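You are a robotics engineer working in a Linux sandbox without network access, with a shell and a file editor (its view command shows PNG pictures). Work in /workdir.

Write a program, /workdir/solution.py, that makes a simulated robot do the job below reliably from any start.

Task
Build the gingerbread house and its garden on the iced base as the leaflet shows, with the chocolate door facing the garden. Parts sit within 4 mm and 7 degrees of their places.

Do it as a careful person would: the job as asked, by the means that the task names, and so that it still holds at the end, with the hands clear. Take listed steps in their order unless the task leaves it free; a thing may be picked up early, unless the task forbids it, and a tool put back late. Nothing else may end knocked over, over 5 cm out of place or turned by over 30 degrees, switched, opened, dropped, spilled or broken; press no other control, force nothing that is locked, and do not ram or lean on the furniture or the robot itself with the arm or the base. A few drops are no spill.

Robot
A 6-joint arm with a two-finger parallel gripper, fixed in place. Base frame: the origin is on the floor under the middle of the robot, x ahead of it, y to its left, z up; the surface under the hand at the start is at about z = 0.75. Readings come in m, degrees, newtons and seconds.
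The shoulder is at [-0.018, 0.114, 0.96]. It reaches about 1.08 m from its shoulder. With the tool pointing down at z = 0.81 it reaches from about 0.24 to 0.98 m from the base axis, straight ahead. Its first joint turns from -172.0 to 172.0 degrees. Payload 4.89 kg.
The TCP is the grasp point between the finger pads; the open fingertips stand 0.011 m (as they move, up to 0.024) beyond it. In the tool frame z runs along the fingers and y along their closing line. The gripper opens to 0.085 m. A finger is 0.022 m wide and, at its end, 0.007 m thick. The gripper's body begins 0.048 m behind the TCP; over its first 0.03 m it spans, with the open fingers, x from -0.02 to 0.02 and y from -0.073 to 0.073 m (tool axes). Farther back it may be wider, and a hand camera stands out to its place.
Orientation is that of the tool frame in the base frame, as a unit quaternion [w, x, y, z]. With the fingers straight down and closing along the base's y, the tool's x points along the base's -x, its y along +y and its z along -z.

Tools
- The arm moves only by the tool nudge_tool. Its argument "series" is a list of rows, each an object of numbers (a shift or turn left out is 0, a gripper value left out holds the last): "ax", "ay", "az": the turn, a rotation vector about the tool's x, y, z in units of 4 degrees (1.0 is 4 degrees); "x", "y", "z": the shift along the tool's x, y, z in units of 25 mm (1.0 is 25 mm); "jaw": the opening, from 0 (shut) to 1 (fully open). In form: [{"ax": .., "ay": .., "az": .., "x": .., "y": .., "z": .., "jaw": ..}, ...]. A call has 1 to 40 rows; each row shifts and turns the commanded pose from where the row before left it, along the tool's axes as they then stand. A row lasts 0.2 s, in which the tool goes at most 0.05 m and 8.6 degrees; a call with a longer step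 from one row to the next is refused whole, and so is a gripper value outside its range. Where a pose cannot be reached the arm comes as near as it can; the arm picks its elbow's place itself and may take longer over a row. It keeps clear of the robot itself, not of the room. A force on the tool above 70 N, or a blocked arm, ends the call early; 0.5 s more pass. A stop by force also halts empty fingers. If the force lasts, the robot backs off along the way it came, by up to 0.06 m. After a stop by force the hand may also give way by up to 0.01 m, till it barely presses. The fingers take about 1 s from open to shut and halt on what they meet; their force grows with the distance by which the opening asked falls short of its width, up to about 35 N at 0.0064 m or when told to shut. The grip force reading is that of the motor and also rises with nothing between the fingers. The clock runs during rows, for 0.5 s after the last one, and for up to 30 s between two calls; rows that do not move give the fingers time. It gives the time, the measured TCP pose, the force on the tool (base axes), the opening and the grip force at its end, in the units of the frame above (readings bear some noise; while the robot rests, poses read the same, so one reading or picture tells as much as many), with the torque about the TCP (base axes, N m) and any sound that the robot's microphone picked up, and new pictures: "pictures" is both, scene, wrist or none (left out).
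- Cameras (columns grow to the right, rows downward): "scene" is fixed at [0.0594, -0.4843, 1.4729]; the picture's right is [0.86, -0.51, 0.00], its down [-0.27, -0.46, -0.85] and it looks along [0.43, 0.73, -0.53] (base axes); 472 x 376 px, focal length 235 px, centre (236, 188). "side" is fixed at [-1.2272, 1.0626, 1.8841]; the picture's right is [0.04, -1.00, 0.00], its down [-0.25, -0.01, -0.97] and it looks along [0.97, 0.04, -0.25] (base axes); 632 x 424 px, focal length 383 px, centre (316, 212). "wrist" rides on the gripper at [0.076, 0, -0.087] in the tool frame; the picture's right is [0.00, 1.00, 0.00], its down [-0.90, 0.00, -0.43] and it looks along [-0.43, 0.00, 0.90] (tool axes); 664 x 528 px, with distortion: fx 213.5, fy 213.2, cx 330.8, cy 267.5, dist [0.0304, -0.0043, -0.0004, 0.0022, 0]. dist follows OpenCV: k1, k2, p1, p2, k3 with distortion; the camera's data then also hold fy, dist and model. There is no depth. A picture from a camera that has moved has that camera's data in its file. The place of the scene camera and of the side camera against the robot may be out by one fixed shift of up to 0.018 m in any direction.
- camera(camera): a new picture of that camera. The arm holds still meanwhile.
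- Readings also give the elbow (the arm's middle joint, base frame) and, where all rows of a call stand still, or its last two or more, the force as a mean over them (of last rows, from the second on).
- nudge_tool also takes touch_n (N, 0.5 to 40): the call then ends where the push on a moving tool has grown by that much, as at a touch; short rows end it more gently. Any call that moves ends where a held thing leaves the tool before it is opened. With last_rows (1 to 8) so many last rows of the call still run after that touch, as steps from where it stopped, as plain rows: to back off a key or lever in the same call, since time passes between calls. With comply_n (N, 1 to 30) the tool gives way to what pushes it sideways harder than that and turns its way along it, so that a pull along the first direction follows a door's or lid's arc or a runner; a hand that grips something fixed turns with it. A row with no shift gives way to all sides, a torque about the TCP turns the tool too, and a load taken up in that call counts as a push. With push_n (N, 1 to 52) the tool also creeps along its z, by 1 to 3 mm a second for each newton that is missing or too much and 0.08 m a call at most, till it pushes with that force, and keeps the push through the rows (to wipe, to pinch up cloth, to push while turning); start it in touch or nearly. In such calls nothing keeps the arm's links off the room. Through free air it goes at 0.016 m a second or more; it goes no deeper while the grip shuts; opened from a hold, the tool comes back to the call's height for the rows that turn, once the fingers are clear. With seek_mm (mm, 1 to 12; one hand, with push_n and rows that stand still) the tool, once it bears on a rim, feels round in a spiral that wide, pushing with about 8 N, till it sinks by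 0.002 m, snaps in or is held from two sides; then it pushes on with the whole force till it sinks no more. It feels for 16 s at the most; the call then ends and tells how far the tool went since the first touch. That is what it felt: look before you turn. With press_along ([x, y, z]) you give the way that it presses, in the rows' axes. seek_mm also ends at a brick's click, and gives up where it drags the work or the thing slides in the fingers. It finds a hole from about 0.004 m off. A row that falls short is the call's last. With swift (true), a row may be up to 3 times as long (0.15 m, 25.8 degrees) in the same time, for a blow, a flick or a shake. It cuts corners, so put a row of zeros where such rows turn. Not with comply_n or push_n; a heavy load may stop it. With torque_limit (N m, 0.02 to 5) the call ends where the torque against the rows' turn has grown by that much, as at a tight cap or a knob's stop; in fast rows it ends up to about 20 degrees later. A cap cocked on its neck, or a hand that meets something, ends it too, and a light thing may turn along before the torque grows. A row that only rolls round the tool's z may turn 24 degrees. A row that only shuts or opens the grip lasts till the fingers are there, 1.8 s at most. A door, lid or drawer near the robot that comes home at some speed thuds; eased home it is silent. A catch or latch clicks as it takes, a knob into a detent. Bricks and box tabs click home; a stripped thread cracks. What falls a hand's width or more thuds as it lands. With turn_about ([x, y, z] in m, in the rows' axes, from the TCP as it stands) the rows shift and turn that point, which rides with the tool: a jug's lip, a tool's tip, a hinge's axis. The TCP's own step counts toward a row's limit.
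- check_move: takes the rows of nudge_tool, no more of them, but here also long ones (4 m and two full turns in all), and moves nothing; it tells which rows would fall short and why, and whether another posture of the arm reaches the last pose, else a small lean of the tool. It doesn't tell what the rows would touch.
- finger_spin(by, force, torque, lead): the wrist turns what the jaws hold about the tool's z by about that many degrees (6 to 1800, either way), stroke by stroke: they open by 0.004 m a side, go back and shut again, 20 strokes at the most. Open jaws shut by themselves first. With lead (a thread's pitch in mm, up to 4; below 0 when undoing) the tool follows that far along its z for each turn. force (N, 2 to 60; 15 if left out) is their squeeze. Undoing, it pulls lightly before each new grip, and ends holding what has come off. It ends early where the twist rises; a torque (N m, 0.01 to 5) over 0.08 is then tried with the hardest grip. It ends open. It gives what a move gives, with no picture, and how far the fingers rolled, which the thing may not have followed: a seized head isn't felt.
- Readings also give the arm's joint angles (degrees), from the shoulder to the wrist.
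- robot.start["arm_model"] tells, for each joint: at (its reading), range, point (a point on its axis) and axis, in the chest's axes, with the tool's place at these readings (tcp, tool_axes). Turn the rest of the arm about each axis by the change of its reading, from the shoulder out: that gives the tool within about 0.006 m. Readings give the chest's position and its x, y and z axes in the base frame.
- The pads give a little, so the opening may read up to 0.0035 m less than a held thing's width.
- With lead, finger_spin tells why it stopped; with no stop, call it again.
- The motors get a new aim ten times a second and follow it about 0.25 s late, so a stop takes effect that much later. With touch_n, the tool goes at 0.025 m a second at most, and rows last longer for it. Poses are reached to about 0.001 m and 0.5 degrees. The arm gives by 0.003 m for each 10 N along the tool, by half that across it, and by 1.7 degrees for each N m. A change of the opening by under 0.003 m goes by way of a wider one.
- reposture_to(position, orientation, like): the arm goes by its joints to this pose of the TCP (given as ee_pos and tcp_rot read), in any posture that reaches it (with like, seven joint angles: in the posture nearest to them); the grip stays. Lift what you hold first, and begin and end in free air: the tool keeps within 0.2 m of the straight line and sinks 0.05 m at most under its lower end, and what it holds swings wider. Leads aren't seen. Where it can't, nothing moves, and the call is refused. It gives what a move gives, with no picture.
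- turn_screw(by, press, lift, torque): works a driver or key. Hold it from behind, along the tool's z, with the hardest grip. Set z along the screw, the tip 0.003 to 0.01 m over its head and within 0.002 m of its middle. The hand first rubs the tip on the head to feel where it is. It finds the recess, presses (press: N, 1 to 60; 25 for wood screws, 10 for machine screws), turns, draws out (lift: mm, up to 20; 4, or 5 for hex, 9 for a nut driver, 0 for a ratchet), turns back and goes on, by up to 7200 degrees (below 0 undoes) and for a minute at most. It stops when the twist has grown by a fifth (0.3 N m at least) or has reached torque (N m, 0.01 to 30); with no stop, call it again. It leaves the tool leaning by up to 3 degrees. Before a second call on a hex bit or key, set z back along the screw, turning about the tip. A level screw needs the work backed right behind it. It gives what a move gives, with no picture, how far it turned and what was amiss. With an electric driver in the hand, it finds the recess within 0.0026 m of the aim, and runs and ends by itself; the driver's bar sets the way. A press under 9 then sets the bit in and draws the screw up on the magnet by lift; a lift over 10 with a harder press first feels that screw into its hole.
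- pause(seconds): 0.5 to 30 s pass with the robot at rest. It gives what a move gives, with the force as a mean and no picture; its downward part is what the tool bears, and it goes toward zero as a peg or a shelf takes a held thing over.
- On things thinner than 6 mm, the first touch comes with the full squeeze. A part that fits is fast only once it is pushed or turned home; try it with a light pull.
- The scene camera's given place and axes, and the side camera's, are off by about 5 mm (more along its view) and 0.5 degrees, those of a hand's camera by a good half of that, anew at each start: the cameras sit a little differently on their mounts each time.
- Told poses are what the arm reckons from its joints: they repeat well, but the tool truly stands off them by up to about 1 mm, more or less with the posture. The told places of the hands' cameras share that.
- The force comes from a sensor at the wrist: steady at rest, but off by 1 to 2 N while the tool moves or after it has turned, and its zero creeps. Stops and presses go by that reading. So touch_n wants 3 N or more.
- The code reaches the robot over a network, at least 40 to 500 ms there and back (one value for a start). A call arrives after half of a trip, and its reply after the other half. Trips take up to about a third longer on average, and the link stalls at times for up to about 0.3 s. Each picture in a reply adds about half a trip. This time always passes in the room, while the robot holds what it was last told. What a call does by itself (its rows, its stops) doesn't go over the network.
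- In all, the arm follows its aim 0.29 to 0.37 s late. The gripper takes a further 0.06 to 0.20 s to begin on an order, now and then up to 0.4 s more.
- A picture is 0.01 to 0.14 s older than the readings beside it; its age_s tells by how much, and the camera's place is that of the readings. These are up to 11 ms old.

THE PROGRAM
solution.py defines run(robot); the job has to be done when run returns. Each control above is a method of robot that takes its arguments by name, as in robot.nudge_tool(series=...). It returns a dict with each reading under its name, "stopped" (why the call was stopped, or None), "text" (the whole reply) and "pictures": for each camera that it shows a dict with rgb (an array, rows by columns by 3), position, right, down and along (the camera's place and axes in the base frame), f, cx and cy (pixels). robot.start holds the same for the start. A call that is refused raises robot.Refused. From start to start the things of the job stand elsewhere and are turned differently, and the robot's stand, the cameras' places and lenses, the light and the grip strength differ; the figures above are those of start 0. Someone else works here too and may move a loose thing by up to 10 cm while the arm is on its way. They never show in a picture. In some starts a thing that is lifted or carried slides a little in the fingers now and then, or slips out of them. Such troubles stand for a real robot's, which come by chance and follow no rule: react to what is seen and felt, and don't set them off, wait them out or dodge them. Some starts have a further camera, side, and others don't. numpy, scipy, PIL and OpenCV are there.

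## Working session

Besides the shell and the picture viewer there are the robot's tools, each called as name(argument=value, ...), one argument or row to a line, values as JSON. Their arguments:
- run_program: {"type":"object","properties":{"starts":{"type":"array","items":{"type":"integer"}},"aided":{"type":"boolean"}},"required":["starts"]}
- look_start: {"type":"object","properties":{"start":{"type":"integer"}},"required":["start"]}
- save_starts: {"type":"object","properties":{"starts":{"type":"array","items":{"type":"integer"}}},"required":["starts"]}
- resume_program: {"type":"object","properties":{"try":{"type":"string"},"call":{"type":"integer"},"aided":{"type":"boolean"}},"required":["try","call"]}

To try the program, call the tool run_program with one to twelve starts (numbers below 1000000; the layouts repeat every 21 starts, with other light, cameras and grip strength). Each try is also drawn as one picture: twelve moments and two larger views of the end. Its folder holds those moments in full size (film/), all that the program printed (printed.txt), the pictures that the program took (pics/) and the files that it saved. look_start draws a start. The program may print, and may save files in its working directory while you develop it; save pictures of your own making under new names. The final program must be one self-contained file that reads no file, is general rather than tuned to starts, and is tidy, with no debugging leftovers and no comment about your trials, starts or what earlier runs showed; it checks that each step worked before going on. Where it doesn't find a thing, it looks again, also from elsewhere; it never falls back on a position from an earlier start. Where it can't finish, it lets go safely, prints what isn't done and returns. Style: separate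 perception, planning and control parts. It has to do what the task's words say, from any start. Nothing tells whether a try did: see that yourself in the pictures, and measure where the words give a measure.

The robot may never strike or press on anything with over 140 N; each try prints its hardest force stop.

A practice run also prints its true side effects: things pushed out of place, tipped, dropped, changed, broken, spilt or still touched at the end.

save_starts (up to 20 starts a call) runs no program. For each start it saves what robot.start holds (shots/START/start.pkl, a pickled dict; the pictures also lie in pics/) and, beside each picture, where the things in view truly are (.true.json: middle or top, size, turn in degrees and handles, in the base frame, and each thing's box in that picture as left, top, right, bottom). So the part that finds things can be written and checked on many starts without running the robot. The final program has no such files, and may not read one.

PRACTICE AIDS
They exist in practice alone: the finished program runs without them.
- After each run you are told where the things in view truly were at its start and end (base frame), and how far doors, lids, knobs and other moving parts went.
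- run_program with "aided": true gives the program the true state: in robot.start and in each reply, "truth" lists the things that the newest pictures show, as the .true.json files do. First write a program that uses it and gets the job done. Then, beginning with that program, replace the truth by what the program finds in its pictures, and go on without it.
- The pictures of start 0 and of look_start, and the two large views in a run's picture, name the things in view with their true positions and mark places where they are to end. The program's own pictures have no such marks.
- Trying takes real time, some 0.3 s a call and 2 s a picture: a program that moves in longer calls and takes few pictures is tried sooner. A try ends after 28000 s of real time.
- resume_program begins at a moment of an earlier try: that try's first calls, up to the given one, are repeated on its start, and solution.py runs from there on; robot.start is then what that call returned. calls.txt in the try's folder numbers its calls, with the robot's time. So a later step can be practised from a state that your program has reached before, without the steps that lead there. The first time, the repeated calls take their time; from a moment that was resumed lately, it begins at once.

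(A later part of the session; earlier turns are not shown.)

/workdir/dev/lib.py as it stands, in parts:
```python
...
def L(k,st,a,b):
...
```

```bash
cd /workdir; cat src/30_perception.py
```

```text
# ====================================================================================== perception

CAMERA_MOUNT = shift(0.076, 0, -0.087) @ turn(y=-25.5) @ turn(z=90)


@dataclass
class Rig:
    """What is calibrated: the kit frame in the robot's frame, the camera on the tool, and its white balance."""
    kit: np.ndarray = field(default_factory=lambda: shift(z=BASE_HEIGHT))
    mount: np.ndarray = field(default_factory=CAMERA_MOUNT.copy)
    gain: np.ndarray = field(default_factory=lambda: np.ones(3))


def reading_pose(reply):
    """The tool's pose in the robot's frame; the wrist camera's axes, where given, are the finer reading."""
    T = shift(*reply["ee_pos"])
    picture = (reply.get("pictures") or {}).get("wrist")
    if picture:
        axes = np.array([picture[k] for k in ("right", "down", "along")]).T
        T[:3, :3] = Rotation.from_matrix(axes).as_matrix() @ CAMERA_MOUNT[:3, :3].T
    else:
        T[:3, :3] = Rotation.from_quat(np.roll(reply["tcp_rot"], -1)).as_matrix()
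    return T


class Shot:
    """A wrist picture.  `told` is the tool's pose by the arm's reckoning, `tool` the best estimate of it."""

    def __init__(self, reply, rig):
        picture = reply["pictures"]["wrist"]
        self.rgb = (np.asarray(picture["rgb"]) * rig.gain).astype(np.float32)
        self.focal = np.array([picture["f"], picture.get("fy", picture["f"])])
        self.centre = np.array([picture["cx"], picture["cy"]])
        self.distortion = np.asarray(picture.get("dist", np.zeros(5)), float)
        self.tool = self.told = inv(rig.kit) @ reading_pose(reply)
        self.mount, self.gripper = rig.mount, gripper(round(reply["width"], 4))

    @property
    def camera(self):
        return self.tool @ self.mount

    @property
    def eye(self):
        return self.camera[:3, 3]

    def past_fingers(self, hiding=Shape()):
        """The same shot, taken as if the gripper hid nothing, or only as much as this shape."""
        bare = copy(self)
        bare.gripper = hiding
        return bare

    def project(self, points, camera=None):
        q = apply(inv(self.camera if camera is None else camera), points)
        depth = np.maximum(q[..., 2], 0.3 * np.abs(q[..., :2]).max(-1) + 1e-6)
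        x, y = q[..., 0] / depth, q[..., 1] / depth
        k1, k2, p1, p2, k3 = self.distortion
        r = np.minimum(x * x + y * y, 4.5)
        gain = 1 + r * (k1 + r * (k2 + r * k3))
        return np.stack([x * gain + 2 * p1 * x * y + p2 * (r + 2 * x * x),
                         y * gain + 2 * p2 * x * y + p1 * (r + 2 * y * y)], -1) * self.focal + self.centre

    def rays(self, pixels):
        """Unit directions of view through the pixels."""
        flat = (np.reshape(pixels, (-1, 1, 2)) - self.centre) / self.focal
        flat = cv2.undistortPoints(flat, np.eye(3), self.distortion)[:, 0]
        return unit(np.c_[flat, np.ones(len(flat))]) @ self.camera[:3, :3].T

    def sample(self, pixels, image=None, smooth=cv2.INTER_LINEAR):
        spots = np.asarray(pixels, np.float32)
        values = cv2.remap(self.rgb if image is None else image, spots.reshape(-1, spots.shape[-2], 2), None, smooth,
                           borderMode=cv2.BORDER_REPLICATE)
        return values.reshape(spots.shape[:-1] + values.shape[2:])

    def framed(self, pixels, margin=5):
        return ((pixels > margin) & (pixels < np.array(self.rgb.shape[1::-1]) - 1 - margin)).all(-1)

    def ground(self, pixels, level):
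        """Where the rays through the pixels meet a level plane; far away if they don't."""
        rays = self.rays(pixels)
        return self.eye + rays * (level - self.eye[2]) / np.minimum(rays[:, 2:], -0.01)

    def mask(self, things=(), margin=3):
        """The pixels that the gripper and the things, given as (shape, pose), may cover."""
        mask = np.zeros(self.rgb.shape[:2], np.uint8)
        for shape, at in [(self.gripper, self.tool), *things]:
            for solid in shape.solids:
                pixels = self.project(apply(at, solid.vertices))
                if self.framed(pixels, -100).any():
                    cv2.fillConvexPoly(mask, cv2.convexHull(np.round(pixels).astype(np.int32)), 1)
        return cv2.dilate(mask, np.ones((2 * margin + 1,) * 2, np.uint8))

    def sees(self, points, things=()):
        """Which points show in the picture, past the gripper and the things."""
        seen = self.framed(self.project(points))
        for shape, at in [(self.gripper, self.tool), *things]:
            local, eye = apply(inv(at), points), apply(inv(at), self.eye)
            for solid in shape.solids:
                if seen.any():
                    seen[seen] = ~solid.blocks(local[seen], eye)
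        return seen

    def normals(self, points, along):
        """Pixels of edge samples, and unit normals of the edges in the picture."""
        pixels = self.project(points)
        tangent = unit(self.project(points + along * 0.1 * MM) - pixels)
        return pixels, tangent[..., ::-1] * [-1, 1]

    def find_edges(self, pixels, normals, reach, rising=False):
        """Where the clearest edge lies along each normal, and how strong it is."""
        steps = np.arange(-reach - 2, reach + 2.01, 0.25)
        line = pixels[:, None] + normals[:, None] * steps[:, None]
        tangent = (normals[:, ::-1] * [1, -1])[:, None]
        profile = np.mean([self.sample(line + k * tangent, smooth=cv2.INTER_CUBIC) for k in (-1, 0, 1)], 0)
        slope = 4 * gaussian_filter1d(profile, 2, axis=1, order=1)
        strength = slope.mean(2) if rising else np.sqrt((slope ** 2).mean(2))
        peaks = (strength[:, 1:-1] >= strength[:, :-2]) & (strength[:, 1:-1] > strength[:, 2:])
        merit = peaks * strength[:, 1:-1] * (np.abs(steps[1:-1]) <= reach) / (1 + (steps[1:-1] / reach) ** 2)
        rows, i = np.arange(len(pixels)), merit.argmax(1) + 1
        a, b, c = (strength[rows, i + k] for k in (-1, 0, 1))
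        offset = steps[i] + 0.25 * np.clip((a - c) / (2 * (a - 2 * b + c) - 1e-9), -1, 1)
        return pixels + normals * offset[:, None], np.where(merit.max(1) > 0, b, 0)

    def top_view(self, level, things=()):
        """The picture laid out on a level plane: the cells' places, their colours, and which are in plain view."""
        axis = np.arange(-0.55, 0.55, CELL)
        x, y = np.meshgrid(axis + self.tool[0, 3], axis + self.tool[1, 3])
        places = np.dstack([x, y, np.full_like(x, level)])
        pixels = self.project(places)
        seen = self.framed(pixels) & (self.sample(pixels, self.mask(things), cv2.INTER_NEAREST) == 0)
        return places, self.sample(pixels), seen


CELL = 2.5 * MM      # of top views


def match_pattern(places, evidence, outlines, half):
    """The level pose at which the outlines best match the evidence of a top view, and the match (0 to 1)."""
    noise = np.random.default_rng(0).normal(0, 0.01, evidence.shape)
    evidence = (cv2.GaussianBlur(evidence, (0, 0), 1.5) + noise).astype(np.float32)
    best = None, 0.0
    for yaw in range(0, 360, 3):
        pattern = np.zeros((2 * half + 1,) * 2, np.float32)
        for outline in outlines:
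            corners = np.array(outline) * MM @ turn(z=yaw)[:2, :2].T / CELL + half
            cv2.fillPoly(pattern, [np.round(corners * 16).astype(np.int32)], 1.0, shift=4)
        match = cv2.matchTemplate(evidence, cv2.GaussianBlur(pattern, (0, 0), 1.5), cv2.TM_CCOEFF_NORMED)
        _, score, _, (column, row) = cv2.minMaxLoc(match)
        if score > best[1]:
            best = shift(*places[row + half, column + half]) @ turn(z=yaw), score
    return best


def hunt(merits, slack, count=1200):
    """The six numbers, each within about its slack, for the move that scores best; by random tries that close in.

    merits(moves, reach) rates moves, the best so far first, by what lies `reach` pixels to either side of edges."""
    random, elite = np.random.default_rng(0), np.zeros((1, 6))
    for scatter, reach in ((1.0, 3.0), (0.4, 2.0), (0.15, 1.5), (0.06, 1.0)):
        tries = np.vstack([elite, random.choice(elite, count) + random.normal(0, scatter, (count, 6)) * slack])
        elite = tries[np.argsort(0.5 * ((tries / slack) ** 2).sum(1) - merits(steps(tries), reach))[:30]]
    return elite[0]


def solve(misfit, start, spread, softness):
    """Robust least squares on pixel misfits, with each unknown held toward zero by its spread."""
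    def residuals(v):
        r = misfit(v)
        return np.r_[np.sign(r) * softness * np.sqrt(np.log1p((r / softness) ** 2)), v / spread]

    return least_squares(residuals, start, x_scale=spread, max_nfev=25).x


# ------------------------------------------------------------------------------------ the iced base

def base_edges():
    """Samples on the edges of the iced top: points, directions, and normals toward the icing."""
    rows = []
    rims = [(o, 0, 1) for o in BASE_SLOTS + BASE_HOLES] + [(o, 0.8, 1) for o in BASE_PATH]
    for outline, height, sign in rims + [(oblong(0, 0, 240.2, 250.2), 0, -1)]:
        corners = np.c_[outline, np.full(len(outline), height)] * MM
        for a, b in zip(corners, np.roll(corners, -1, 0)):
            count, along = max(1, int(np.linalg.norm(b - a) / (4 * MM))), unit(b - a)
            rows += [(point, along, sign * np.cross(along, [0, 0, 1])) for point in between(a, b, count)]
    return np.array(rows).transpose(1, 0, 2)


BASE_EDGES = base_edges()


def match_base(shot, base, reach, things=()):
    """Edge points of the iced top, the pixels where they were found, their normals, and the share of the
    visible ones that were found."""
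    points, along, toward_icing = BASE_EDGES
    on_rim = np.abs(points).max(1) > 0.12
    side_shows = ((apply(inv(base), shot.eye) - points) * toward_icing).sum(1) < 0
    seen = shot.sees(apply(base, points), things) & ~(on_rim & side_shows)
    if seen.sum() < 10:
        return points[:0], np.zeros((0, 2)), np.zeros((0, 2)), 0.0
    placed = apply(base, points[seen])
    pixels, normals = shot.normals(placed, along[seen] @ base[:3, :3].T)
    icing = shot.project(placed + toward_icing[seen] @ base[:3, :3].T * 0.1 * MM) - pixels
    normals *= np.sign((icing * normals).sum(1))[:, None]
    found, strength = shot.find_edges(pixels, normals, reach, rising=True)
    good = strength > 4
    return points[seen][good], found[good], normals[good], good.mean()


def spot_base(shot):
    """A rough pose of the iced base from its pattern of slots, and how well that matched (0 to 1)."""
    places, colours, seen = shot.top_view(0.0)
    grey = colours.min(2)
    around = cv2.morphologyEx(grey, cv2.MORPH_CLOSE, np.ones((9, 9), np.uint8))
    dark = np.clip((around - grey) / (around + 20), 0, 0.4) * seen
    on_white = np.clip(around / np.percentile(around[seen], 98), 0, 1) ** 2
    return match_pattern(places, dark * on_white, BASE_SLOTS + BASE_HOLES + BASE_PATH, 55)


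def register(shot, base, reaches=(4, 2, 1.5), slack=1.5, twist=0.15, things=()):
    """The base's pose as this shot shows it near the given one, and the share of its edges that bear it out."""
    v = np.zeros(6)
    for reach in reaches:
        points, found, normals, share = match_base(shot, base @ step(v), reach, things)
        if len(points) < 30:
            return base, 0.0
        misfit = lambda v: ((shot.project(apply(base @ step(v), points)) - found) * normals).sum(1)
        v = solve(misfit, v, np.array([slack] * 3 + [min(twist, 0.3)] * 2 + [twist]), reach / 4)
    return base @ step(v), share * (np.abs(misfit(v)) < 0.7).mean()


def follow_base(shot, base, things):
    """Like register, but it also finds a base that has been pushed aside."""
    points, _, toward_icing = BASE_EDGES[:, shot.sees(apply(base, BASE_EDGES[0]), things)]

    def merits(moves, reach):
        icing, beside = (shot.sample(shot.project(apply(base @ moves, points + side * toward_icing * reach * MM))).min(-1)
                         for side in (1, -1))
        return np.tanh((icing - beside) / 25).sum(1)

    found = [register(shot, base, things=things)]
    if found[0][1] < 0.85 and len(points) > 30:
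        pushed = base @ step(hunt(merits, np.array([22, 22, 0.01, 0.01, 0.01, 4]), 4000))
        found.append(register(shot, pushed, twist=0.5, things=things))
    return max(found, key=lambda entry: entry[1])


def calibrate(shots, rig):
    """A better rig from several shots of the base, and the share of the base's edges that bear it out."""
    def unpack(v):
        cameras = [shot.tool @ step(v[10 + 6 * i:16 + 6 * i]) @ CAMERA_MOUNT @ step(v[4:10])
                   for i, shot in enumerate(shots)]
        return step([*v[:3], 0, 0, v[3]]), cameras

    def misfit(v):
        base, cameras = unpack(v)
        return np.concatenate([((shot.project(apply(base, points), camera) - found) * normals).sum(1)
                               for shot, camera, (points, found, normals, _) in zip(shots, cameras, matches)])

    own = [register(shot, np.eye(4), (10, 6, 3, 2), 20, 3)[0] for shot in shots]
    matches = [match_base(shot, base, 2) for shot, base in zip(shots, own)]
    if min(len(match[0]) for match in matches) < 30:
        return rig, 0.0
    spread = np.array([50, 50, 20, 10] + [6] * 3 + [0.6] * 3 + ([0.3] * 3 + [0.05] * 3) * len(shots))
    v = solve(misfit, solve(misfit, 0 * spread, spread, 5.0), spread, 0.5)
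    share = (np.abs(misfit(v)) < 0.7).mean() * np.mean([match[3] for match in matches])
    spots = grid(np.arange(-100, 101, 20), np.arange(-80, 121, 20), [0]) * MM
    icing = [shot.sample(shot.project(p[shot.sees(p)])) for shot, p in zip(shots, (apply(b, spots) for b in own))]
    gain = rig.gain * 170 / np.median(np.vstack(icing), 0)
    return Rig(rig.kit @ unpack(v)[0], CAMERA_MOUNT @ step(v[4:10]), gain), share
```

```bash
cd /workdir; cat src/35_parts.py; cat src/90_debug.py
```

```text
# ---------------------------------------------------------------------------------------- the parts

def likeness(colours, tint):
    """How well the colours match a tint, given as shares of red and green (0 to 1)."""
    shares = (colours[..., :2] + 1) / (colours.sum(-1, keepdims=True) + 3)
    grey = np.array([1 / 3, 1 / 3])
    way = np.subtract(tint, grey)
    depth = (shares - grey) @ way / (way @ way)
    aside = np.abs(cross2(shares - grey, way)) / (way @ way) / np.maximum(depth, 0.5)
    return np.clip((depth - 0.5) / 0.25, 0, 1) * np.clip((0.3 - aside) / 0.12, 0, 1)


def traces(shot, shape, pose, others, grazing=0.2):
    """The contour samples of a shape that show in the shot, in the shape's frame."""
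    contours = shape.contours(apply(inv(pose), shot.eye), grazing)
    seen = shot.sees(apply(pose, contours[0] + 0.3 * MM * contours[2]), [(shape, pose), *others])
    return [column[seen] for column in contours]


def flanks(shot, points, along, out, poses, reach):
    """For each pose, the colours just inside and just outside the contour samples."""
    placed = apply(poses, points)
    pixels, normals = shot.normals(placed, apply(poses, points + along) - placed)
    outward = shot.project(apply(poses, points + out * 0.1 * MM)) - pixels
    normals *= np.sign((outward * normals).sum(-1, keepdims=True)) * reach
    return shot.sample(pixels - normals), shot.sample(pixels + normals)


def contrast(a, b):
    return np.tanh(np.abs(a - b).sum(-1) / (0.15 * (a + b).sum(-1) + 15))


def refine(shots, shape, place, start, slack, others):
    """Fits the numbers v of the pose place(v) to nearby edges; also gives the share of the rim that they bear out.

    A seventh number is the swell: by how many millimetres the shape looks larger all round than it is."""
    def misfit(v):
        pose = place(v)
        return np.concatenate([((shot.project(apply(pose, points + v[6] * MM * out)) - found) * normals).sum(1)
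                               for shot, points, out, found, normals, _ in matches])

    v = start
    for reach in (3, 2, 1.5):
        pose, matches, expected = place(v), [], 0
        for shot in shots:
            points, along, out, rim = traces(shot, shape, pose, others)
            if len(points) < 4:
                continue
            pixels, normals = shot.normals(apply(pose, points + v[6] * MM * out), along @ pose[:3, :3].T)
            found, strength = shot.find_edges(pixels, normals, reach)
            matches.append((shot, *(column[strength > 2.5] for column in (points, out, found, normals, rim))))
            expected += rim.sum()
        if expected < 4:
            return v, 0.0
        v = solve(misfit, v, np.r_[slack, 0.3], reach / 4)
    return v, ((np.abs(misfit(v)) < 0.8) & np.concatenate([match[-1] for match in matches])).sum() / expected


def tinted(shot, kind, pose, others):
    """The share of the part's visible rim that has the kind's tint."""
    *samples, rim = traces(shot, kind.shape, pose, others)
    if rim.sum() < 4:
        return 0.0
    return likeness(flanks(shot, *samples, pose[None], 2.5)[0][0, rim], kind.tint).mean()


def fit(shots, kind, guess, slack, others=(), pivot=None):
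    """The pose of a part near a guess and how well the shots bear it out (0 to 1).

    `slack` is how far the pose may be off, as six numbers in the axes of `pivot` (the part's own if left out)."""
    pivot = guess if pivot is None else pivot
    slack, rest = np.array(slack, float), inv(pivot) @ guess
    place = lambda v: pivot @ step(v) @ rest

    def merits(moves, reach):
        total = np.zeros(len(moves))
        for shot in shots:
            points, along, out, rim = traces(shot, kind.shape, pivot @ moves[0] @ rest, others)
            if len(points):
                inner, outer = flanks(shot, points + swell * MM * out, along, out, pivot @ moves @ rest, reach)
                colouring = likeness(inner, kind.tint) - 0.5 * likeness(outer, kind.tint)
                total += (contrast(inner, outer) + 0.5 * rim * colouring).sum(1)
        return total

    swell = 0.0
    for _ in range(2):
        v, support = refine(shots, kind.shape, place, np.r_[hunt(merits, slack), swell], slack, others)
        if abs(v[6] - swell) < 0.25:
            break
        swell = v[6]
    return place(v), support * min(1.0, max(tinted(shot, kind, place(v), others) for shot in shots) / 0.3)


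def level_at(kind, pose):
    return shift(*(pose @ kind.shape.middle)[:3, 3])


def aim_stick(shots, middle, tilts, others):
    """The pose of a pop with its ball at `middle`, and how clearly the shots show its stick (0 to 1).

    Unless it stands in a socket, the stick is sought at these tilts, as a white ridge of the right length."""
    standing = in_socket(middle, others[0][1])
    if standing is not None:
        return standing, 1.0
    tilts, bearings = np.radians(grid(tilts, np.arange(0, 360, 1.5))).T
    ways = np.c_[np.sin(tilts) * np.cos(bearings), np.sin(tilts) * np.sin(bearings), -np.cos(tilts)]
    lengths = np.r_[np.linspace(15, 47, 14), 53, 55, 57] * MM
    axis, on_stick = middle + ways[:, None] * lengths[:, None], lengths < STICK
    ridge, count = 0, 0
    for shot in shots:
        across, pixels = unit(np.cross(ways[:, None], axis - shot.eye)) * MM, shot.project(axis)
        covered = shot.mask([(BALL.shape, shift(*middle)), *others[2:]], 0)
        seen = shot.framed(pixels) & (shot.sample(pixels, covered, cv2.INTER_NEAREST) == 0)
        profile = np.array([shot.sample(shot.project(axis + side * across)) + 1 for side in (-4.5, -3, -1, 0, 1, 3, 4.5)])
        tint = np.abs(profile[3] / profile[3].mean(-1, keepdims=True) - [1.02, 1, 0.97]).sum(-1)
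        light = np.log(profile.mean(-1))
        rise = light[[2, 4]].mean(0) + light[2:5].max(0) - 2 * np.maximum(light[:2].min(0), light[5:].min(0))
        ridge += (np.tanh(np.maximum(rise, 0) / 0.35) * np.clip(1.5 - 6 * tint, 0, 1) * seen) @ np.where(on_stick, 1, -1)
        count += seen[:, on_stick].sum(1)
    clearness = ridge / np.maximum(count, 7 * len(shots))
    best = np.argmax(clearness - 0.3 * np.abs(ways[:, 2] + POP_LYING[2, 2]))
    return shift(*middle) @ swing([0, 0, -1], ways[best]), min(1.0, clearness[best] / 0.3)


def confirm(shot, kind, pose, others):
    """The pose of a resting part that is expected at `pose`, and how well the shot bears it out."""
    body = BALL if kind is POP else kind
    slack, pivot = (kind.stray, pose) if stands(pose) else ((2, 2, 0.6, 0.6, 0.6, 2), level_at(body, pose))
    found, support = fit([shot], body, pose, slack, others, pivot)
    if support < 0.75:
        wider = fit([shot], body, pose, np.multiply(slack, [3.5, 2.5, 1, 1, 1, 2.5]), others, pivot)
        found, support = max((found, support), wider, key=lambda entry: entry[1])
    if kind is POP:
        found, clearness = aim_stick([shot], found[:3, 3], [angle_between(pose[:3, 2], [0, 0, 1])], others)
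        support *= clearness
    return settled(kind, found), support


def door_strength(shot, pose, others):
    """How much less red than its surroundings a gable's -y face is where a door would be (0 to 1)."""
    def redness(xs):
        points = apply(pose, grid(xs, [-6], np.arange(12, 31, 3)) * MM)
        points = points[shot.sees(points, others)]
        if len(points) < 9:
            return np.nan
        colours = shot.sample(shot.project(points))
        return np.median((colours[:, 0] - colours[:, 2]) / (colours.sum(1) + 10))

    flanking = redness([-32, -29, -26, -23, 23, 26, 29, 32])
    return np.nan_to_num(1 - redness(np.arange(-8, 9, 2)) / flanking) if flanking > 0.15 else 0.0


# --------------------------------------------------------------------------------- parts gone astray

def find_balls(shot):
    """Rough middles of the cake pops' balls in the shot, from their sizes in it."""
    pink = (likeness(cv2.GaussianBlur(shot.rgb, (0, 0), 1), POP.tint) > 0.4).astype(np.uint8)
    pink = cv2.morphologyEx(pink, cv2.MORPH_OPEN, np.ones((5, 5), np.uint8))
    middles = []
    for blob in cv2.findContours(pink, cv2.RETR_EXTERNAL, cv2.CHAIN_APPROX_NONE)[0]:
        rays = shot.rays(blob[:, 0])
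        facing = swing([0, 0, 1], rays.mean(0))
        flat = (apply(inv(facing), rays)[:, :2] * 1000).astype(np.float32)
        middle, radius = cv2.minEnclosingCircle(flat)
        if cv2.contourArea(flat) > 0.45 * np.pi * radius ** 2:
            ray = apply(facing, unit(np.array([*middle, 1000])))
            middles.append(shot.eye + ray * BALL_RADIUS / (radius / 1000 + 0.3 / shot.focal[0]))
    return [middle for middle in middles if -0.05 < middle[2] < 0.07]


def locate_pop(shots, middle, others):
    """The pose of a resting pop whose ball is near `middle`, and how well the shots bear it out."""
    near = [ball for shot in shots[1:] for ball in spot_part(shot, POP, others) if np.linalg.norm(ball - middle) < 0.06]
    sight = swing([0, 0, 1], unit(middle - shots[0].eye))
    fits = [fit(shots, BALL, shift(*ball), (3, 3, 8, 0.01, 0.01, 0.01), others, shift(*ball) @ sight)
            for ball in [middle, *near[:2]]]
    showing = lambda pose: sum(len(traces(shot, BALL.shape, pose, others)[0]) for shot in shots)
    pose, support = max(fits, key=lambda found: found[1] * showing(found[0]))
    if not TABLE < pose[2, 3] < STICK:
        return pose, 0.0
    pose, clearness = aim_stick(shots, pose[:3, 3], np.arange(19, 113, 3), others)
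    return pose, support * clearness


def evidence(shot, kind, others):
    """For each pixel: 1 where it has the kind's tint and no known thing explains it, -1 where it lacks it, else 0."""
    blurred = cv2.GaussianBlur(shot.rgb, (0, 0), 1)
    tint = (likeness(blurred, kind.tint) > 0.5).astype(np.uint8)
    unknown = shot.mask([thing for thing in others if thing[0] not in (BASE, FIXTURES)], 2)
    if kind is FENCE:        # it has the colour of the table
        places = shot.ground(grid(*map(np.arange, tint.shape))[:, ::-1], BOARD)
        unknown |= (np.abs(places[:, :2] - [0, -0.02]) > [0.376, 0.166]).any(1).reshape(tint.shape)
    gaps = cv2.getStructuringElement(cv2.MORPH_ELLIPSE, (19, 19) if kind is CANDY else (5, 5))
    tint = binary_fill_holes(cv2.morphologyEx(tint * (1 - unknown), cv2.MORPH_CLOSE, gaps))
    return np.where(tint, 1, unknown - 1.0).astype(np.float32)


def spot_part(shot, kind, others):
    """Rough places where the shot may show a part of this kind that is not among the others."""
    if kind is POP:
        known = [pose[:3, 3] - shot.eye for shape, pose in others if shape is POP.shape]
        return [middle for middle in find_balls(shot)
                if all(np.linalg.norm(np.cross(ball, unit(middle - shot.eye))) > BALL_RADIUS for ball in known)]
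    blobs = cv2.morphologyEx((evidence(shot, kind, others) > 0).astype(np.uint8), cv2.MORPH_OPEN, np.ones((3, 3), np.uint8))
    _, _, stats, middles = cv2.connectedComponentsWithStats(blobs)
    order = [i + 1 for i in np.argsort(-stats[1:, cv2.CC_STAT_AREA])[:2] if stats[i + 1, cv2.CC_STAT_AREA] > 120]
    places = [shot.ground(middles[i], 0)[0] for i in order]
    return [place for place in places if (np.abs(place[:2]) < [0.45, 0.27]).all()]


def silhouette_poses(shots, kind, middle, others):
    """Distinct poses near `middle` in which the part best covers the evidence of the shots."""
    random, centred = np.random.default_rng(0), inv(kind.shape.middle)
    points, areas = np.vstack([solid.patches(kind.shape.size / 9) for solid in kind.shape.solids]).swapaxes(0, 1)
    maps = [evidence(shot, kind, others) for shot in shots]

    def merits(poses, blur):
        placed = apply(poses @ centred, points).astype(np.float32)
        normals, total = apply(poses @ centred, points + areas) - placed, 0
        for shot, signs in zip(shots, maps):
            sight = shot.eye - placed
            spans = np.maximum((sight * normals).sum(-1), 0) / (sight ** 2).sum(-1) ** 1.5
            total += (spans * shot.sample(shot.project(placed), cv2.GaussianBlur(signs, (0, 0), blur))).sum(1)
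        sunk = np.maximum(BOARD - 3 * MM - placed[..., 2].min(1), 0)
        return total - np.abs(total) * sunk / 0.05

    starts = steps(np.c_[random.normal(0, 18, (3000, 3)) + [0, 0, 10], np.zeros((3000, 3))])
    starts[:, :3, :3] = Rotation.random(len(starts), random_state=0).as_matrix()
    stances = [*kind.stances, turn(x=180)]
    for pose in starts[::2]:
        pose[:3, :3] = (turn(z=random.uniform(0, 360)) @ stances[random.integers(len(stances))])[:3, :3]
    starts = shift(*middle) @ starts
    elite = starts[np.argsort(-merits(starts, 5))[:96]]
    for count, scatter in zip((96, 96, 48, 48, 24, 24, 24, 12, 12, 12), np.geomspace(10, 1.2, 10)):
        moves = random.normal(0, scatter, (count, 30, 6)) * [0.6, 0.6, 0.6, 1, 1, 1] * (np.arange(30) > 0)[:, None]
        tries = np.repeat(elite[:count], 30, 0) @ steps(moves.reshape(-1, 6))
        merit = merits(tries, 0.5 + scatter / 3).reshape(count, 30)
        elite = tries[np.arange(count) * 30 + merit.argmax(1)][np.argsort(-merit.max(1))]
    twins = [np.eye(4), turn(z=180)]
    distinct = []
    for pose in [*elite[:1], elite[0] @ turn(x=180), elite[0] @ turn(y=180), *elite[1:]]:
        if all(apart(pose @ twin, other)[1] > 15 for other in distinct for twin in twins):
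            distinct.append(pose)
    return [pose @ centred for pose in distinct[:4]]


def locate_part(shots, kind, middle, others):
    """The pose of a part that lies anyhow near `middle`, and how well the shots bear it out."""
    if kind is POP:
        pose, support = locate_pop(shots, middle, others)
    else:
        pose, support = max((fit(shots, kind, guess, (2.5, 2.5, 5, 4, 4, 3), others, level_at(kind, guess))
                             for guess in silhouette_poses(shots, kind, middle, others)), key=lambda found: found[1])
    return settled(kind, pose), support


# ---------------------------------------------------------------------------------- the part in hand

class Tracing:
    """The edges of a held part as one shot shows them.  Of a plate that is seen edge-on, only those across it count."""

    def __init__(self, shot, kind, held):
        self.kind, pose, shot = kind, shot.tool @ held, shot.past_fingers()
        points, along, _, _ = traces(shot, kind.shape, pose, [(FIXTURES, np.eye(4))], 0.02)
        placed = apply(pose, points)
        found, strength = shot.find_edges(*shot.normals(placed, along @ pose[:3, :3].T), 6 if kind is ROOF else 2.5)
        placed = shot.eye + shot.rays(found) * np.linalg.norm(placed - shot.eye, axis=1, keepdims=True)
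        self.points, self.along = apply(inv(pose), placed), along
        first, second = likeness(self.flanks(shot, pose[None], 2.5)[:, 0], kind.tint)
        along = self.along = along * np.where(first >= second, 1, -1)[:, None]
        inner = np.minimum(first, second) > 0.6        # whether the part shows on both sides
        keep = (strength > 2) & (np.maximum(first, second) > 0.6)
        if kind in PLATES and abs(held[1, 1]) > 0.9:
            pixels, normals = self.pixels(shot, pose)
            inner |= ~shot.sees(shot.eye + shot.rays(pixels - 2.5 * normals), [(kind.shape, pose)])
            keep &= np.abs(along[:, 1]) > 0.9
        self.points, self.along, self.inner = self.points[keep], along[keep], inner[keep]
        self.learn_shading(shot, pose)

    def pixels(self, shot, poses):
        placed = apply(poses, self.points)
        return shot.normals(placed, apply(poses, self.points + self.along) - placed)

    def flanks(self, shot, poses, reach):
        pixels, normals = self.pixels(shot, poses)
        return shot.sample([pixels + reach * normals, pixels - reach * normals])

    def learn_shading(self, shot, pose):
        first, second = np.log(self.flanks(shot, pose[None], 1.5)[:, 0] + 8).mean(-1)
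        self.shading = np.tanh((first - second) / 0.05)

    def agreement(self, shot, poses, reach=1.5):
        """For each pose, how well the shot shows the edges there (0 to 1)."""
        first, second = np.log(self.flanks(shot, poses, reach) + 8)
        sides = self.flanks(shot, poses, reach + 1)
        (on, off), black = likeness(sides, self.kind.tint), sides[1].sum(-1) < 50
        inner = np.tanh((first - second).mean(-1) / 0.07) * self.shading * np.maximum(off, black)
        outer = np.tanh(np.linalg.norm(first - second, axis=-1) / 0.35) * (1 - off / 2)
        return (on * np.where(self.inner, inner, outer)).sum(1) / (np.where(self.inner, self.shading ** 2, 1).sum() + 1e-6)

    def search(self, shot, pose, pivot, slack):
        """The pose near the given one that agrees best; `slack` is in the axes of `pivot`."""
        rest = inv(pivot) @ pose
        v = hunt(lambda moves, reach: 30 * self.agreement(shot, pivot @ moves @ rest, reach), slack, 4000)
        pixels, normals = self.pixels(shot, pivot @ step(v) @ rest)
        found, strength = shot.find_edges(pixels, normals, 2)
        misfit = lambda v: ((self.pixels(shot, pivot @ step(v) @ rest)[0] - found) * normals).sum(1)[strength > 2]
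        return pivot @ step(solve(misfit, v, slack, 0.5)) @ rest

    def follow(self, shot, held):
        """The part's pose in the tool frame, and how well the shot bears it out.

        The simplest account is believed unless another is clearly better: the part has not moved; it has sunk; it
        has moved anyhow."""
        pads, pose = shot.tool @ shift(z=12 * MM), shot.tool @ held
        best = held, self.agreement(shot, pose[None])[0]
        for pivot, slack in (shift(*pads[:3, 3]), (0.1, 0.1, 10, 0.01, 0.01, 0.01)), (pads, self.kind.slide):
            if best[1] < 0.7:
                slid = self.search(shot, pose, pivot, np.array(slack))
                support = self.agreement(shot, slid[None])[0]
                note("   follow", round(best[1], 2), six(inv(pads) @ slid @ inv(held) @ shift(z=12*MM)), round(support, 2))
                if support > best[1] + 0.2:
                    best = inv(shot.tool) @ slid, support
        if best[1] > 0.5:
            self.learn_shading(shot, shot.tool @ best[0])
        return best


def follow_pop(others, shot, held):
    """Like Tracing.follow.  A ball shows too little of its distance to be followed freely, so the accounts are: the
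    pop has slid along its stick and swung sideways; it has also sunk."""
    shot = shot.past_fingers(gripper(0.026))
    best = held, fit([shot], HELD_POP, shot.tool @ held, [0.01] * 6, others)[1]
    for way, sideways, gain in ((held[:3, 2], 4, 0.08), (shot.tool[2, :3], 0.5, 0.12)):
        pivot = shot.tool @ shift(*held[:3, 3]) @ turn(y=bearing(way[[2, 0]]))
        pose, support = fit([shot], HELD_POP, shot.tool @ best[0], (0.2, 0.2, 4, sideways, 0.5, 0.01), others, pivot)
        note("   follow", round(best[1], 2), six(inv(shot.tool @ best[0]) @ pose), round(support, 2))
        if support > best[1] + gain:
            best = inv(shot.tool) @ pose, support
    return best


# ---- debug wrapper
import pickle as _pk, time as _tm, traceback as _tb, sys as _sys
np.set_printoptions(precision=2, suppress=True, floatmode='fixed', sign=' ', linewidth=200)
_LOG = open("log.txt", "w")
def note(*a):
    print(*[round(float(x), 3) if isinstance(x, float) else x for x in a], file=_LOG, flush=True)
def six(T): return np.r_[T[:3, 3] * 1000, rotvec(T)]
class _Spy:
    def __init__(s, robot):
        s._r = robot; s.start = robot.start; s.Refused = robot.Refused; s.calls = []; s.n = 0; s.job = None
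    def __getattr__(s, name):
        f = getattr(s._r, name)
        def g(**k):
            o = f(**k); s.n += 1
            if 'ee_pos' not in o: o = {**s.job.arm.reply, **o}
            d = {a: b for a, b in o.items() if a != 'pictures'}
            d['pictures'] = {c: {a: b for a, b in p.items() if a != 'rgb'} for c, p in (o.get('pictures') or {}).items()}
            for c, p in d['pictures'].items(): p['sum'] = int(np.asarray(o['pictures'][c]['rgb'], np.int64).sum())
            d['call'] = name; d['args'] = k; d['n'] = s.n
            j = s.job; rig = j.arm.rig
            d['kit'] = rig.kit; d['mount'] = rig.mount; d['gain'] = rig.gain
            d['parts'] = [None if p.missing else p.pose for p in j.parts]; d['held'] = j.hold and j.hold.held; d['carried'] = j.parts.index(j.hold.part) if j.hold else None
            T = inv(rig.kit) @ reading_pose(o); where = f"{T[:3,3]*1000} h{heading_of(T):.0f} l{angle_between(T[:3,2],[0,0,-1]):.0f}"
            s.calls.append(d)
            extra = [l[:110] for l in o['text'].split('\n') if l.split(':')[0] not in ('time','ee_pos','tcp_rot','wrist_force','wrist_torque','width','gripper_force','joint angles','elbow','chest position','chest axes','pictures','mean force') and not l.startswith(('joints allow','truth'))]
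            if name != 'check_move':
                note(f"  #{s.n} t{o.get('time')} {name[:1]}{len(k.get('series',[])) or ''} {where} F{o.get('wrist_force')} w{o.get('width')} g{o.get('gripper_force')}", 'PIC' if d['pictures'] else '', *[f'{a}={b}' for a, b in k.items() if a not in ('series','pictures','camera')], *extra)
            return o
        return g
_run = run
_init = Job.__init__
def _init2(self, robot):
    robot.job = self; _init(self, robot)
Job.__init__ = _init2
def run(robot):
    spy = _Spy(robot); t = _tm.time()
    try: _run(spy)
    except Exception:
        note(_tb.format_exc()); raise
    finally:
        _pk.dump(spy.calls, open('calls.pkl', 'wb')); note('real time', _tm.time() - t, 'cpu', _tm.process_time(), _sys.version)
```

```bash
cd /workdir/dev; cat lib.py | cut -c1-200 | head -120; ls
```

```text
import glob,pickle,json,os,sys,time
for _f in sorted(glob.glob('/workdir/src/[0-9]*.py')):
    if not _f.endswith('debug.py'): exec(compile(open(_f).read(),_f,'exec'))
np.set_printoptions(precision=2,suppress=True,floatmode='fixed',sign=' ',linewidth=180)
def six(T): return np.r_[T[:3,3]*1000,rotvec(T)]
def note(*a): print(*a)
def rundir(k,s='*'): return k if isinstance(k,str) else sorted(glob.glob('/workdir/runs/%03d_start%s'%(k,s)))[0]
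class Run:
    def __init__(s,k,start='*'):
        s.dir=rundir(k,start); s.calls={c['n']:c for c in pickle.load(open(s.dir+'/calls.pkl','rb'))}
        s.files=sorted(glob.glob(s.dir+'/pics/*_wrist.png')); s.pics=[n for n,c in s.calls.items() if 'wrist' in c['pictures']]
        s.map=dict(zip(s.pics[::-1],s.files[::-1]))
        s.rig=Rig(s.last['kit'],s.last['mount'],s.last.get('gain',np.ones(3)*1.1))
    def reply(s,n):
        c=dict(s.calls[n]); rgb=cv2.imread(s.map[n])[:,:,::-1]
        assert int(rgb.astype(np.int64).sum())==c['pictures']['wrist']['sum']
        c['pictures']={'wrist':dict(c['pictures']['wrist'],rgb=rgb)}; return c
    @property
    def last(s): return s.calls[max(s.calls)]
    @property
    def kit(s): return s.rig.kit
    def shot(s,n): return Shot(s.reply(n),s.rig)
def bgr(shot,gain=1.25): return np.ascontiguousarray(np.clip(shot.rgb[:,:,::-1]*gain,0,255).astype(np.uint8))
def sheet(ims,cols=3,out='/tmp/a.png',scale=1,labels=None):
    ims=[cv2.resize(i,None,fx=scale,fy=scale,interpolation=cv2.INTER_CUBIC if scale>=1 else cv2.INTER_AREA) for i in ims]
    h=max(i.shape[0] for i in ims); w=max(i.shape[1] for i in ims); W=np.zeros((-(-len(ims)//cols)*h,cols*w,3),np.uint8)
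    for k,i in enumerate(ims):
        if labels: cv2.putText(i,str(labels[k]),(4,16),0,0.55,(0,255,255),2)
        W[k//cols*h:k//cols*h+i.shape[0],k%cols*w:k%cols*w+i.shape[1]]=i
    cv2.imwrite(out,W)
def show(r,ns,cols=4,scale=0.75,box=(0,0,664,440),out='/tmp/a.png'):
    r=r if isinstance(r,Run) else Run(r); sheet([bgr(r.shot(n))[box[1]:box[3],box[0]:box[2]] for n in ns],cols,out,scale,ns)
def overlay(shot,things,box=None,scale=3,others=(),gain=1.4):
    box=box or (0,0,664,528); im=cv2.resize(bgr(shot,gain)[box[1]:box[3],box[0]:box[2]],None,fx=scale,fy=scale,interpolation=cv2.INTER_CUBIC)
    for shape,at in things:
        P,_,N,rim=shape.contours(apply(inv(at),shot.eye)); seen=shot.sees(apply(at,P+N*0.0003),list(things)+list(others))
        if seen.any():
            for u,k in zip((shot.project(apply(at,P[seen]))-box[:2]+0.5)*scale-0.5,rim[seen]): cv2.circle(im,tuple(np.round(u).astype(int)),1,(255,255,0) if k else (0,255,255),-1)
    return im
def rect(shot,at,xr,zr,res=0.00017,gain=1.6,y=0):
    import cam0
    class C:
        pic={'rgb':np.clip(shot.rgb,0,255).astype(np.uint8)}; proj=staticmethod(shot.project)
    return cam0.ortho(C,apply(at,[0,y,0]),at[:3,0],at[:3,2],xr,zr,res,gain)
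def start_shot(k):
    d=pickle.load(open(f'/workdir/shots/{k}/start.pkl','rb')); return Shot(d,Rig())
def truth(r,n):
    out=[]
    for t in r.calls[n].get('truth',[]):
        out.append((t['name'],np.round(apply(inv(r.kit),t['centre'])*1000,1),round(wrap(t['yaw']+45)),t['tilt']))
    return out
NAMES=['wall','wall','gable','gable','roof','roof','candy','tree','tree','pop','pop','fence','fence']
MID={'wall':36.5,'gable':50.5,'roof':14,'candy':0,'tree':41,'pop':-19,'fence':22.5}
def true_held(r,n):
    """truth of carried part: centre in tool frame minus believed, tilt"""
    c=r.calls[n]; i=c['carried']
    if i is None or not c.get('truth'): return None
    tool=inv(r.kit)@reading_pose(c); mid=apply(tool@c['held'],[0,0,MID[NAMES[i]]*MM])
    ts=[(np.linalg.norm(apply(inv(r.kit),t['centre'])-mid),t) for t in c['truth'] if NAMES[i] in t['name'] and 'leaflet' not in t['name']]
    if not ts: return None
    t=min(ts,key=lambda x:x[0])[1]
    return (apply(inv(tool),apply(inv(r.kit),t['centre']))-apply(inv(tool),mid))*1000,t['tilt'],round(wrap(t['yaw']+45))
def listing(k,st,a=0,b=9999,W=150,calls=True):
    r=Run(k,st); n=0
    for l in open(r.dir+'/log.txt'):
        l=l.rstrip()
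        if l.startswith('  #'):
            n=int(l.split()[0][1:])
            if not a<=n<=b: continue
            th=true_held(r,n) if n in r.pics else None
            if calls or th is not None: print(l[:W].replace('  ',' ').replace('  ',' '),'' if th is None else 'TRUE %s tilt %s yaw %s'%(np.round(th[0],1),th[1],th[2]))
        elif a<=n<=b: print(l[:W].replace('  ',' '))
def span(k,st,name):
    r=Run(k,st); n=0; out=[]; cur=None
    for l in open(r.dir+'/log.txt'):
        if l.startswith('  #'): n=int(l.split()[0][1:])
        if l.startswith('====='):
            if cur: out.append((cur,n)); cur=None
            if name in l: cur=n+1
    if cur: out.append((cur,n))
    return out
def jumps(k,st,tol=1.5):
    """truth entries that appear at a new place while not carried"""
    r=Run(k,st); known=[]
    for n,c in r.calls.items():
        if not c.get('truth') or not c['pictures']: continue
        tool=(inv(r.kit)@reading_pose(c))[:3,3]*1000
        for name,p,yaw,tilt in truth(r,n):
            if any(a==name and np.linalg.norm(p-q)<tol for a,q in known): continue
            new=sum(a==name for a,q in known)>=(2 if any(w in name for w in('wall','roof','tree','pop','fence')) else 1)
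            if c['carried'] is not None and NAMES[c['carried']] in name and np.linalg.norm(p-tool)<70: continue
            known.append((name,p))
            if new or 'pop' in name: print(f'  #{n} t{c["time"]}',name,p,yaw,tilt)
KINDS=[p.kind for p in leaflet()]
def things_at(r,n,shot=None):
    c=r.calls[n]; out=[(KINDS[i].shape,p) for i,p in enumerate(c['parts']) if p is not None and i!=c['carried']]
    if c['carried'] is not None and shot is not None: out.append((KINDS[c['carried']].shape,shot.tool@c['held']))
    return out
def before(k,st,word):
    """call numbers of the pictures that precede log lines with this word"""
    r=Run(k,st); n=0; out=[]
    for l in open(r.dir+'/log.txt'):
        if l.startswith('  #'):
            if 'PIC' in l: n=int(l.split()[0][1:])
        elif word in l: out.append(n)
    return out
def kin_of(r):
    """Kinematics from the layout's saved start (same arm for all)"""
    d=pickle.load(open('/workdir/shots/0/start.pkl','rb')); return Kinematics(d)
def holds_of(r):
    """(part index, tracing picture, first held, later pictures) for each hold of a run"""
    out=[]; prev=None
    for n,c in r.calls.items():
        i=c['carried']
        if i is not None and prev is None: out.append([i,max(m for m in r.pics if m<n),c['held'],[]])
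        if i is not None and n in r.pics: out[-1][3].append(n)
        prev=i
    return out
def true_move(r,n,i,held):
    c=r.calls[n]; tool=inv(r.kit)@reading_pose(c); mid=apply(tool@held,[0,0,MID[NAMES[i]]*MM])
brief.sh
build.sh
cam0.py
ctl0.py
drop.py
drop.sh
ed.py
ev_cover.py
ev_dent.py
ev_fit.py
ev_follow.py
ev_held.py
ev_pop.py
ev_pop2.py
ev_swell.py
exp_drop.py
exp_stick.py
fitbase.py
lib.py
mont.py
pops.pkl
src_020
src_030
src_032
sum.sh
```

```bash
cd /workdir/dev; cat > /tmp/t.py <<'E'
from lib import *
L(33,102,78,105)
E
python3 - < /tmp/t.py | cut -c1-230; ls ../runs/033_start102 ../runs/033_start102/pics | head -30
```

```text
 #78 n10 [-65.3 -37.9 127.0] h159 l0 F[0.3, 0.1, -4.5] w0.0112 g0.1 TRUE [-123.3, 58.0, 97.6] t81 y-23
trouble: dropped
trouble again: it is gone
 #79 n1 [-65.3 -37.9 126.9] h158 l0 F[0.3, 0.5, -4.6] w0.0112 g0.1 
 #80 n1 [-65.3 -37.9 126.9] h158 l0 F[0.3, 0.2, -4.8] w0.0151 g0.0 
 #81 n7 [-65.7 -38.1 181.8] h159 l0 F[0.0, -0.3, -4.2] w0.0151 g0.0 
 #82 n15 [ -0.0 -20.2 189.3] h90 l10 F[-1.3, -0.2, -0.5] w0.0403 g0.2 
 #83 n7 [-65.1 -17.9 141.0] h90 l0 F[0.0, -0.4, 0.1] w0.0403 g0.1 
 #84 n9 [-250.3 16.7 134.2] h90 l10 F[-0.9, 0.3, -0.9] w0.0403 g0.1 
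 #85 n7 [-149.8 15.9 135.2] h90 l10 F[-1.2, -0.3, -0.6] w0.0403 g0.1 
 #86 n7 [-200.4 -74.0 134.5] h90 l5 F[0.2, 0.3, 0.2] w0.0403 g0.0 
search gable [-200.01 -24.14 0.00] [-181.22 -0.12 -10.00 79.05 -19.99 -16.46] 0.916
 #87 n17 [-296.2 -68.2 61.9] h32 l44 F[-0.5, 2.0, 3.0] w0.0252 g0.0 
fit gable [-181.41 -0.70 -10.36 78.91 -19.56 -16.63] [ 0.03 -0.45 0.54 -0.23 0.19 -0.33] 0.869 grip 
 #88 n3 [-291.7 -66.5 56.3] h32 l44 F[-0.4, 1.7, 3.1] w0.0252 g0.0 
 #89 n12 [-259.5 -56.2 21.5] h32 l44 F[0.7, 0.7, 0.2] w0.0252 g0.1 T4 
 #90 n1 [-259.6 -56.3 21.5] h32 l44 F[0.4, 0.6, 0.4] w0.0132 g12.9 
 #91 c [-259.6 -56.3 21.5] h32 l44 F[0.4, 0.6, 0.4] w0.0132 g12.9 taken 
 #92 n5 [-260.4 -55.8 36.4] h32 l44 F[0.0, 0.2, -1.2] w0.0132 g12.7 TRUE [6.7, 0.8, 6.3] t74 y-23
 follow 0.19 [ 0.96 0.18 1.02 0.00 0.00 -0.00] 0.26
 follow 0.19 [-0.36 -0.00 -0.13 -0.00 9.01 0.00] 0.6
trouble: it has slipped in the fingers
 #93 n3 [-260.4 -55.8 36.4] h32 l44 F[0.1, 0.1, -0.5] w0.0132 g13.1 T5 
 #94 n10 [-260.6 -55.7 21.2] h32 l44 F[-0.3, 0.2, 1.2] w0.0132 g12.5 T3 
 #95 n1 [-260.6 -55.7 21.2] h32 l44 F[-1.0, 0.1, 0.6] w0.0157 g0.0 
 #96 n1 [-260.6 -55.7 21.2] h32 l44 F[-0.9, 0.1, 0.6] w0.0207 g0.1 
 #97 n7 [-296.4 -68.6 60.1] h32 l44 F[-0.5, 0.8, 0.4] w0.0207 g0.1 
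 #98 n21 [ -0.4 -20.6 191.2] h90 l10 F[-1.0, -2.7, -3.4] w0.0395 g0.0 
 #99 n21 [-296.3 -67.8 61.1] h32 l44 F[-0.4, 0.2, -0.5] w0.0255 g0.0 
fit gable [-181.67 -0.57 -10.45 78.89 -19.43 -16.61] [-0.29 -0.06 -0.03 -0.04 0.10 -0.06] 0.86 grip 
 #100 n3 [-291.1 -66.8 57.2] h32 l44 F[0.5, 0.1, 0.4] w0.0255 g0.0 
 #101 n12 [-260.6 -55.9 21.5] h32 l44 F[-0.7, -0.2, -0.3] w0.0255 g0.1 T4 
 #102 n1 [-260.6 -55.9 21.5] h32 l44 F[-0.9, -0.1, -0.3] w0.0132 g13.3 
 #103 c [-260.6 -55.9 21.5] h32 l44 F[-0.9, -0.1, -0.3] w0.0132 g13.3 taken 
 #104 n5 [-260.3 -55.7 35.6] h32 l44 F[-0.7, -0.9, -1.2] w0.0132 g13.5 TRUE [7.2, 0.9, 5.9] t74 y-24
 follow 0.23 [ 1.09 0.23 1.16 -0.00 0.00 -0.00] 0.26
 follow 0.23 [-0.30 -0.00 -0.09 -0.00 8.68 0.00] 0.66
trouble: it has slipped in the fingers
 #105 n3 [-260.4 -55.8 35.6] h32 l44 F[0.1, -0.1, -0.4] w0.0132 g13.3 T5 
../runs/033_start102:
calls.pkl
calls.txt
film
film.png
log.txt
pics
printed.txt
solution.py

../runs/033_start102/pics:
000_scene.json
000_scene.png
000_side.json
000_side.png
000_wrist.json
000_wrist.png
001_wrist.json
001_wrist.png
002_wrist.json
002_wrist.png
004_wrist.json
004_wrist.png
005_wrist.json
005_wrist.png
007_wrist.json
007_wrist.png
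008_wrist.json
008_wrist.png
010_wrist.json
```

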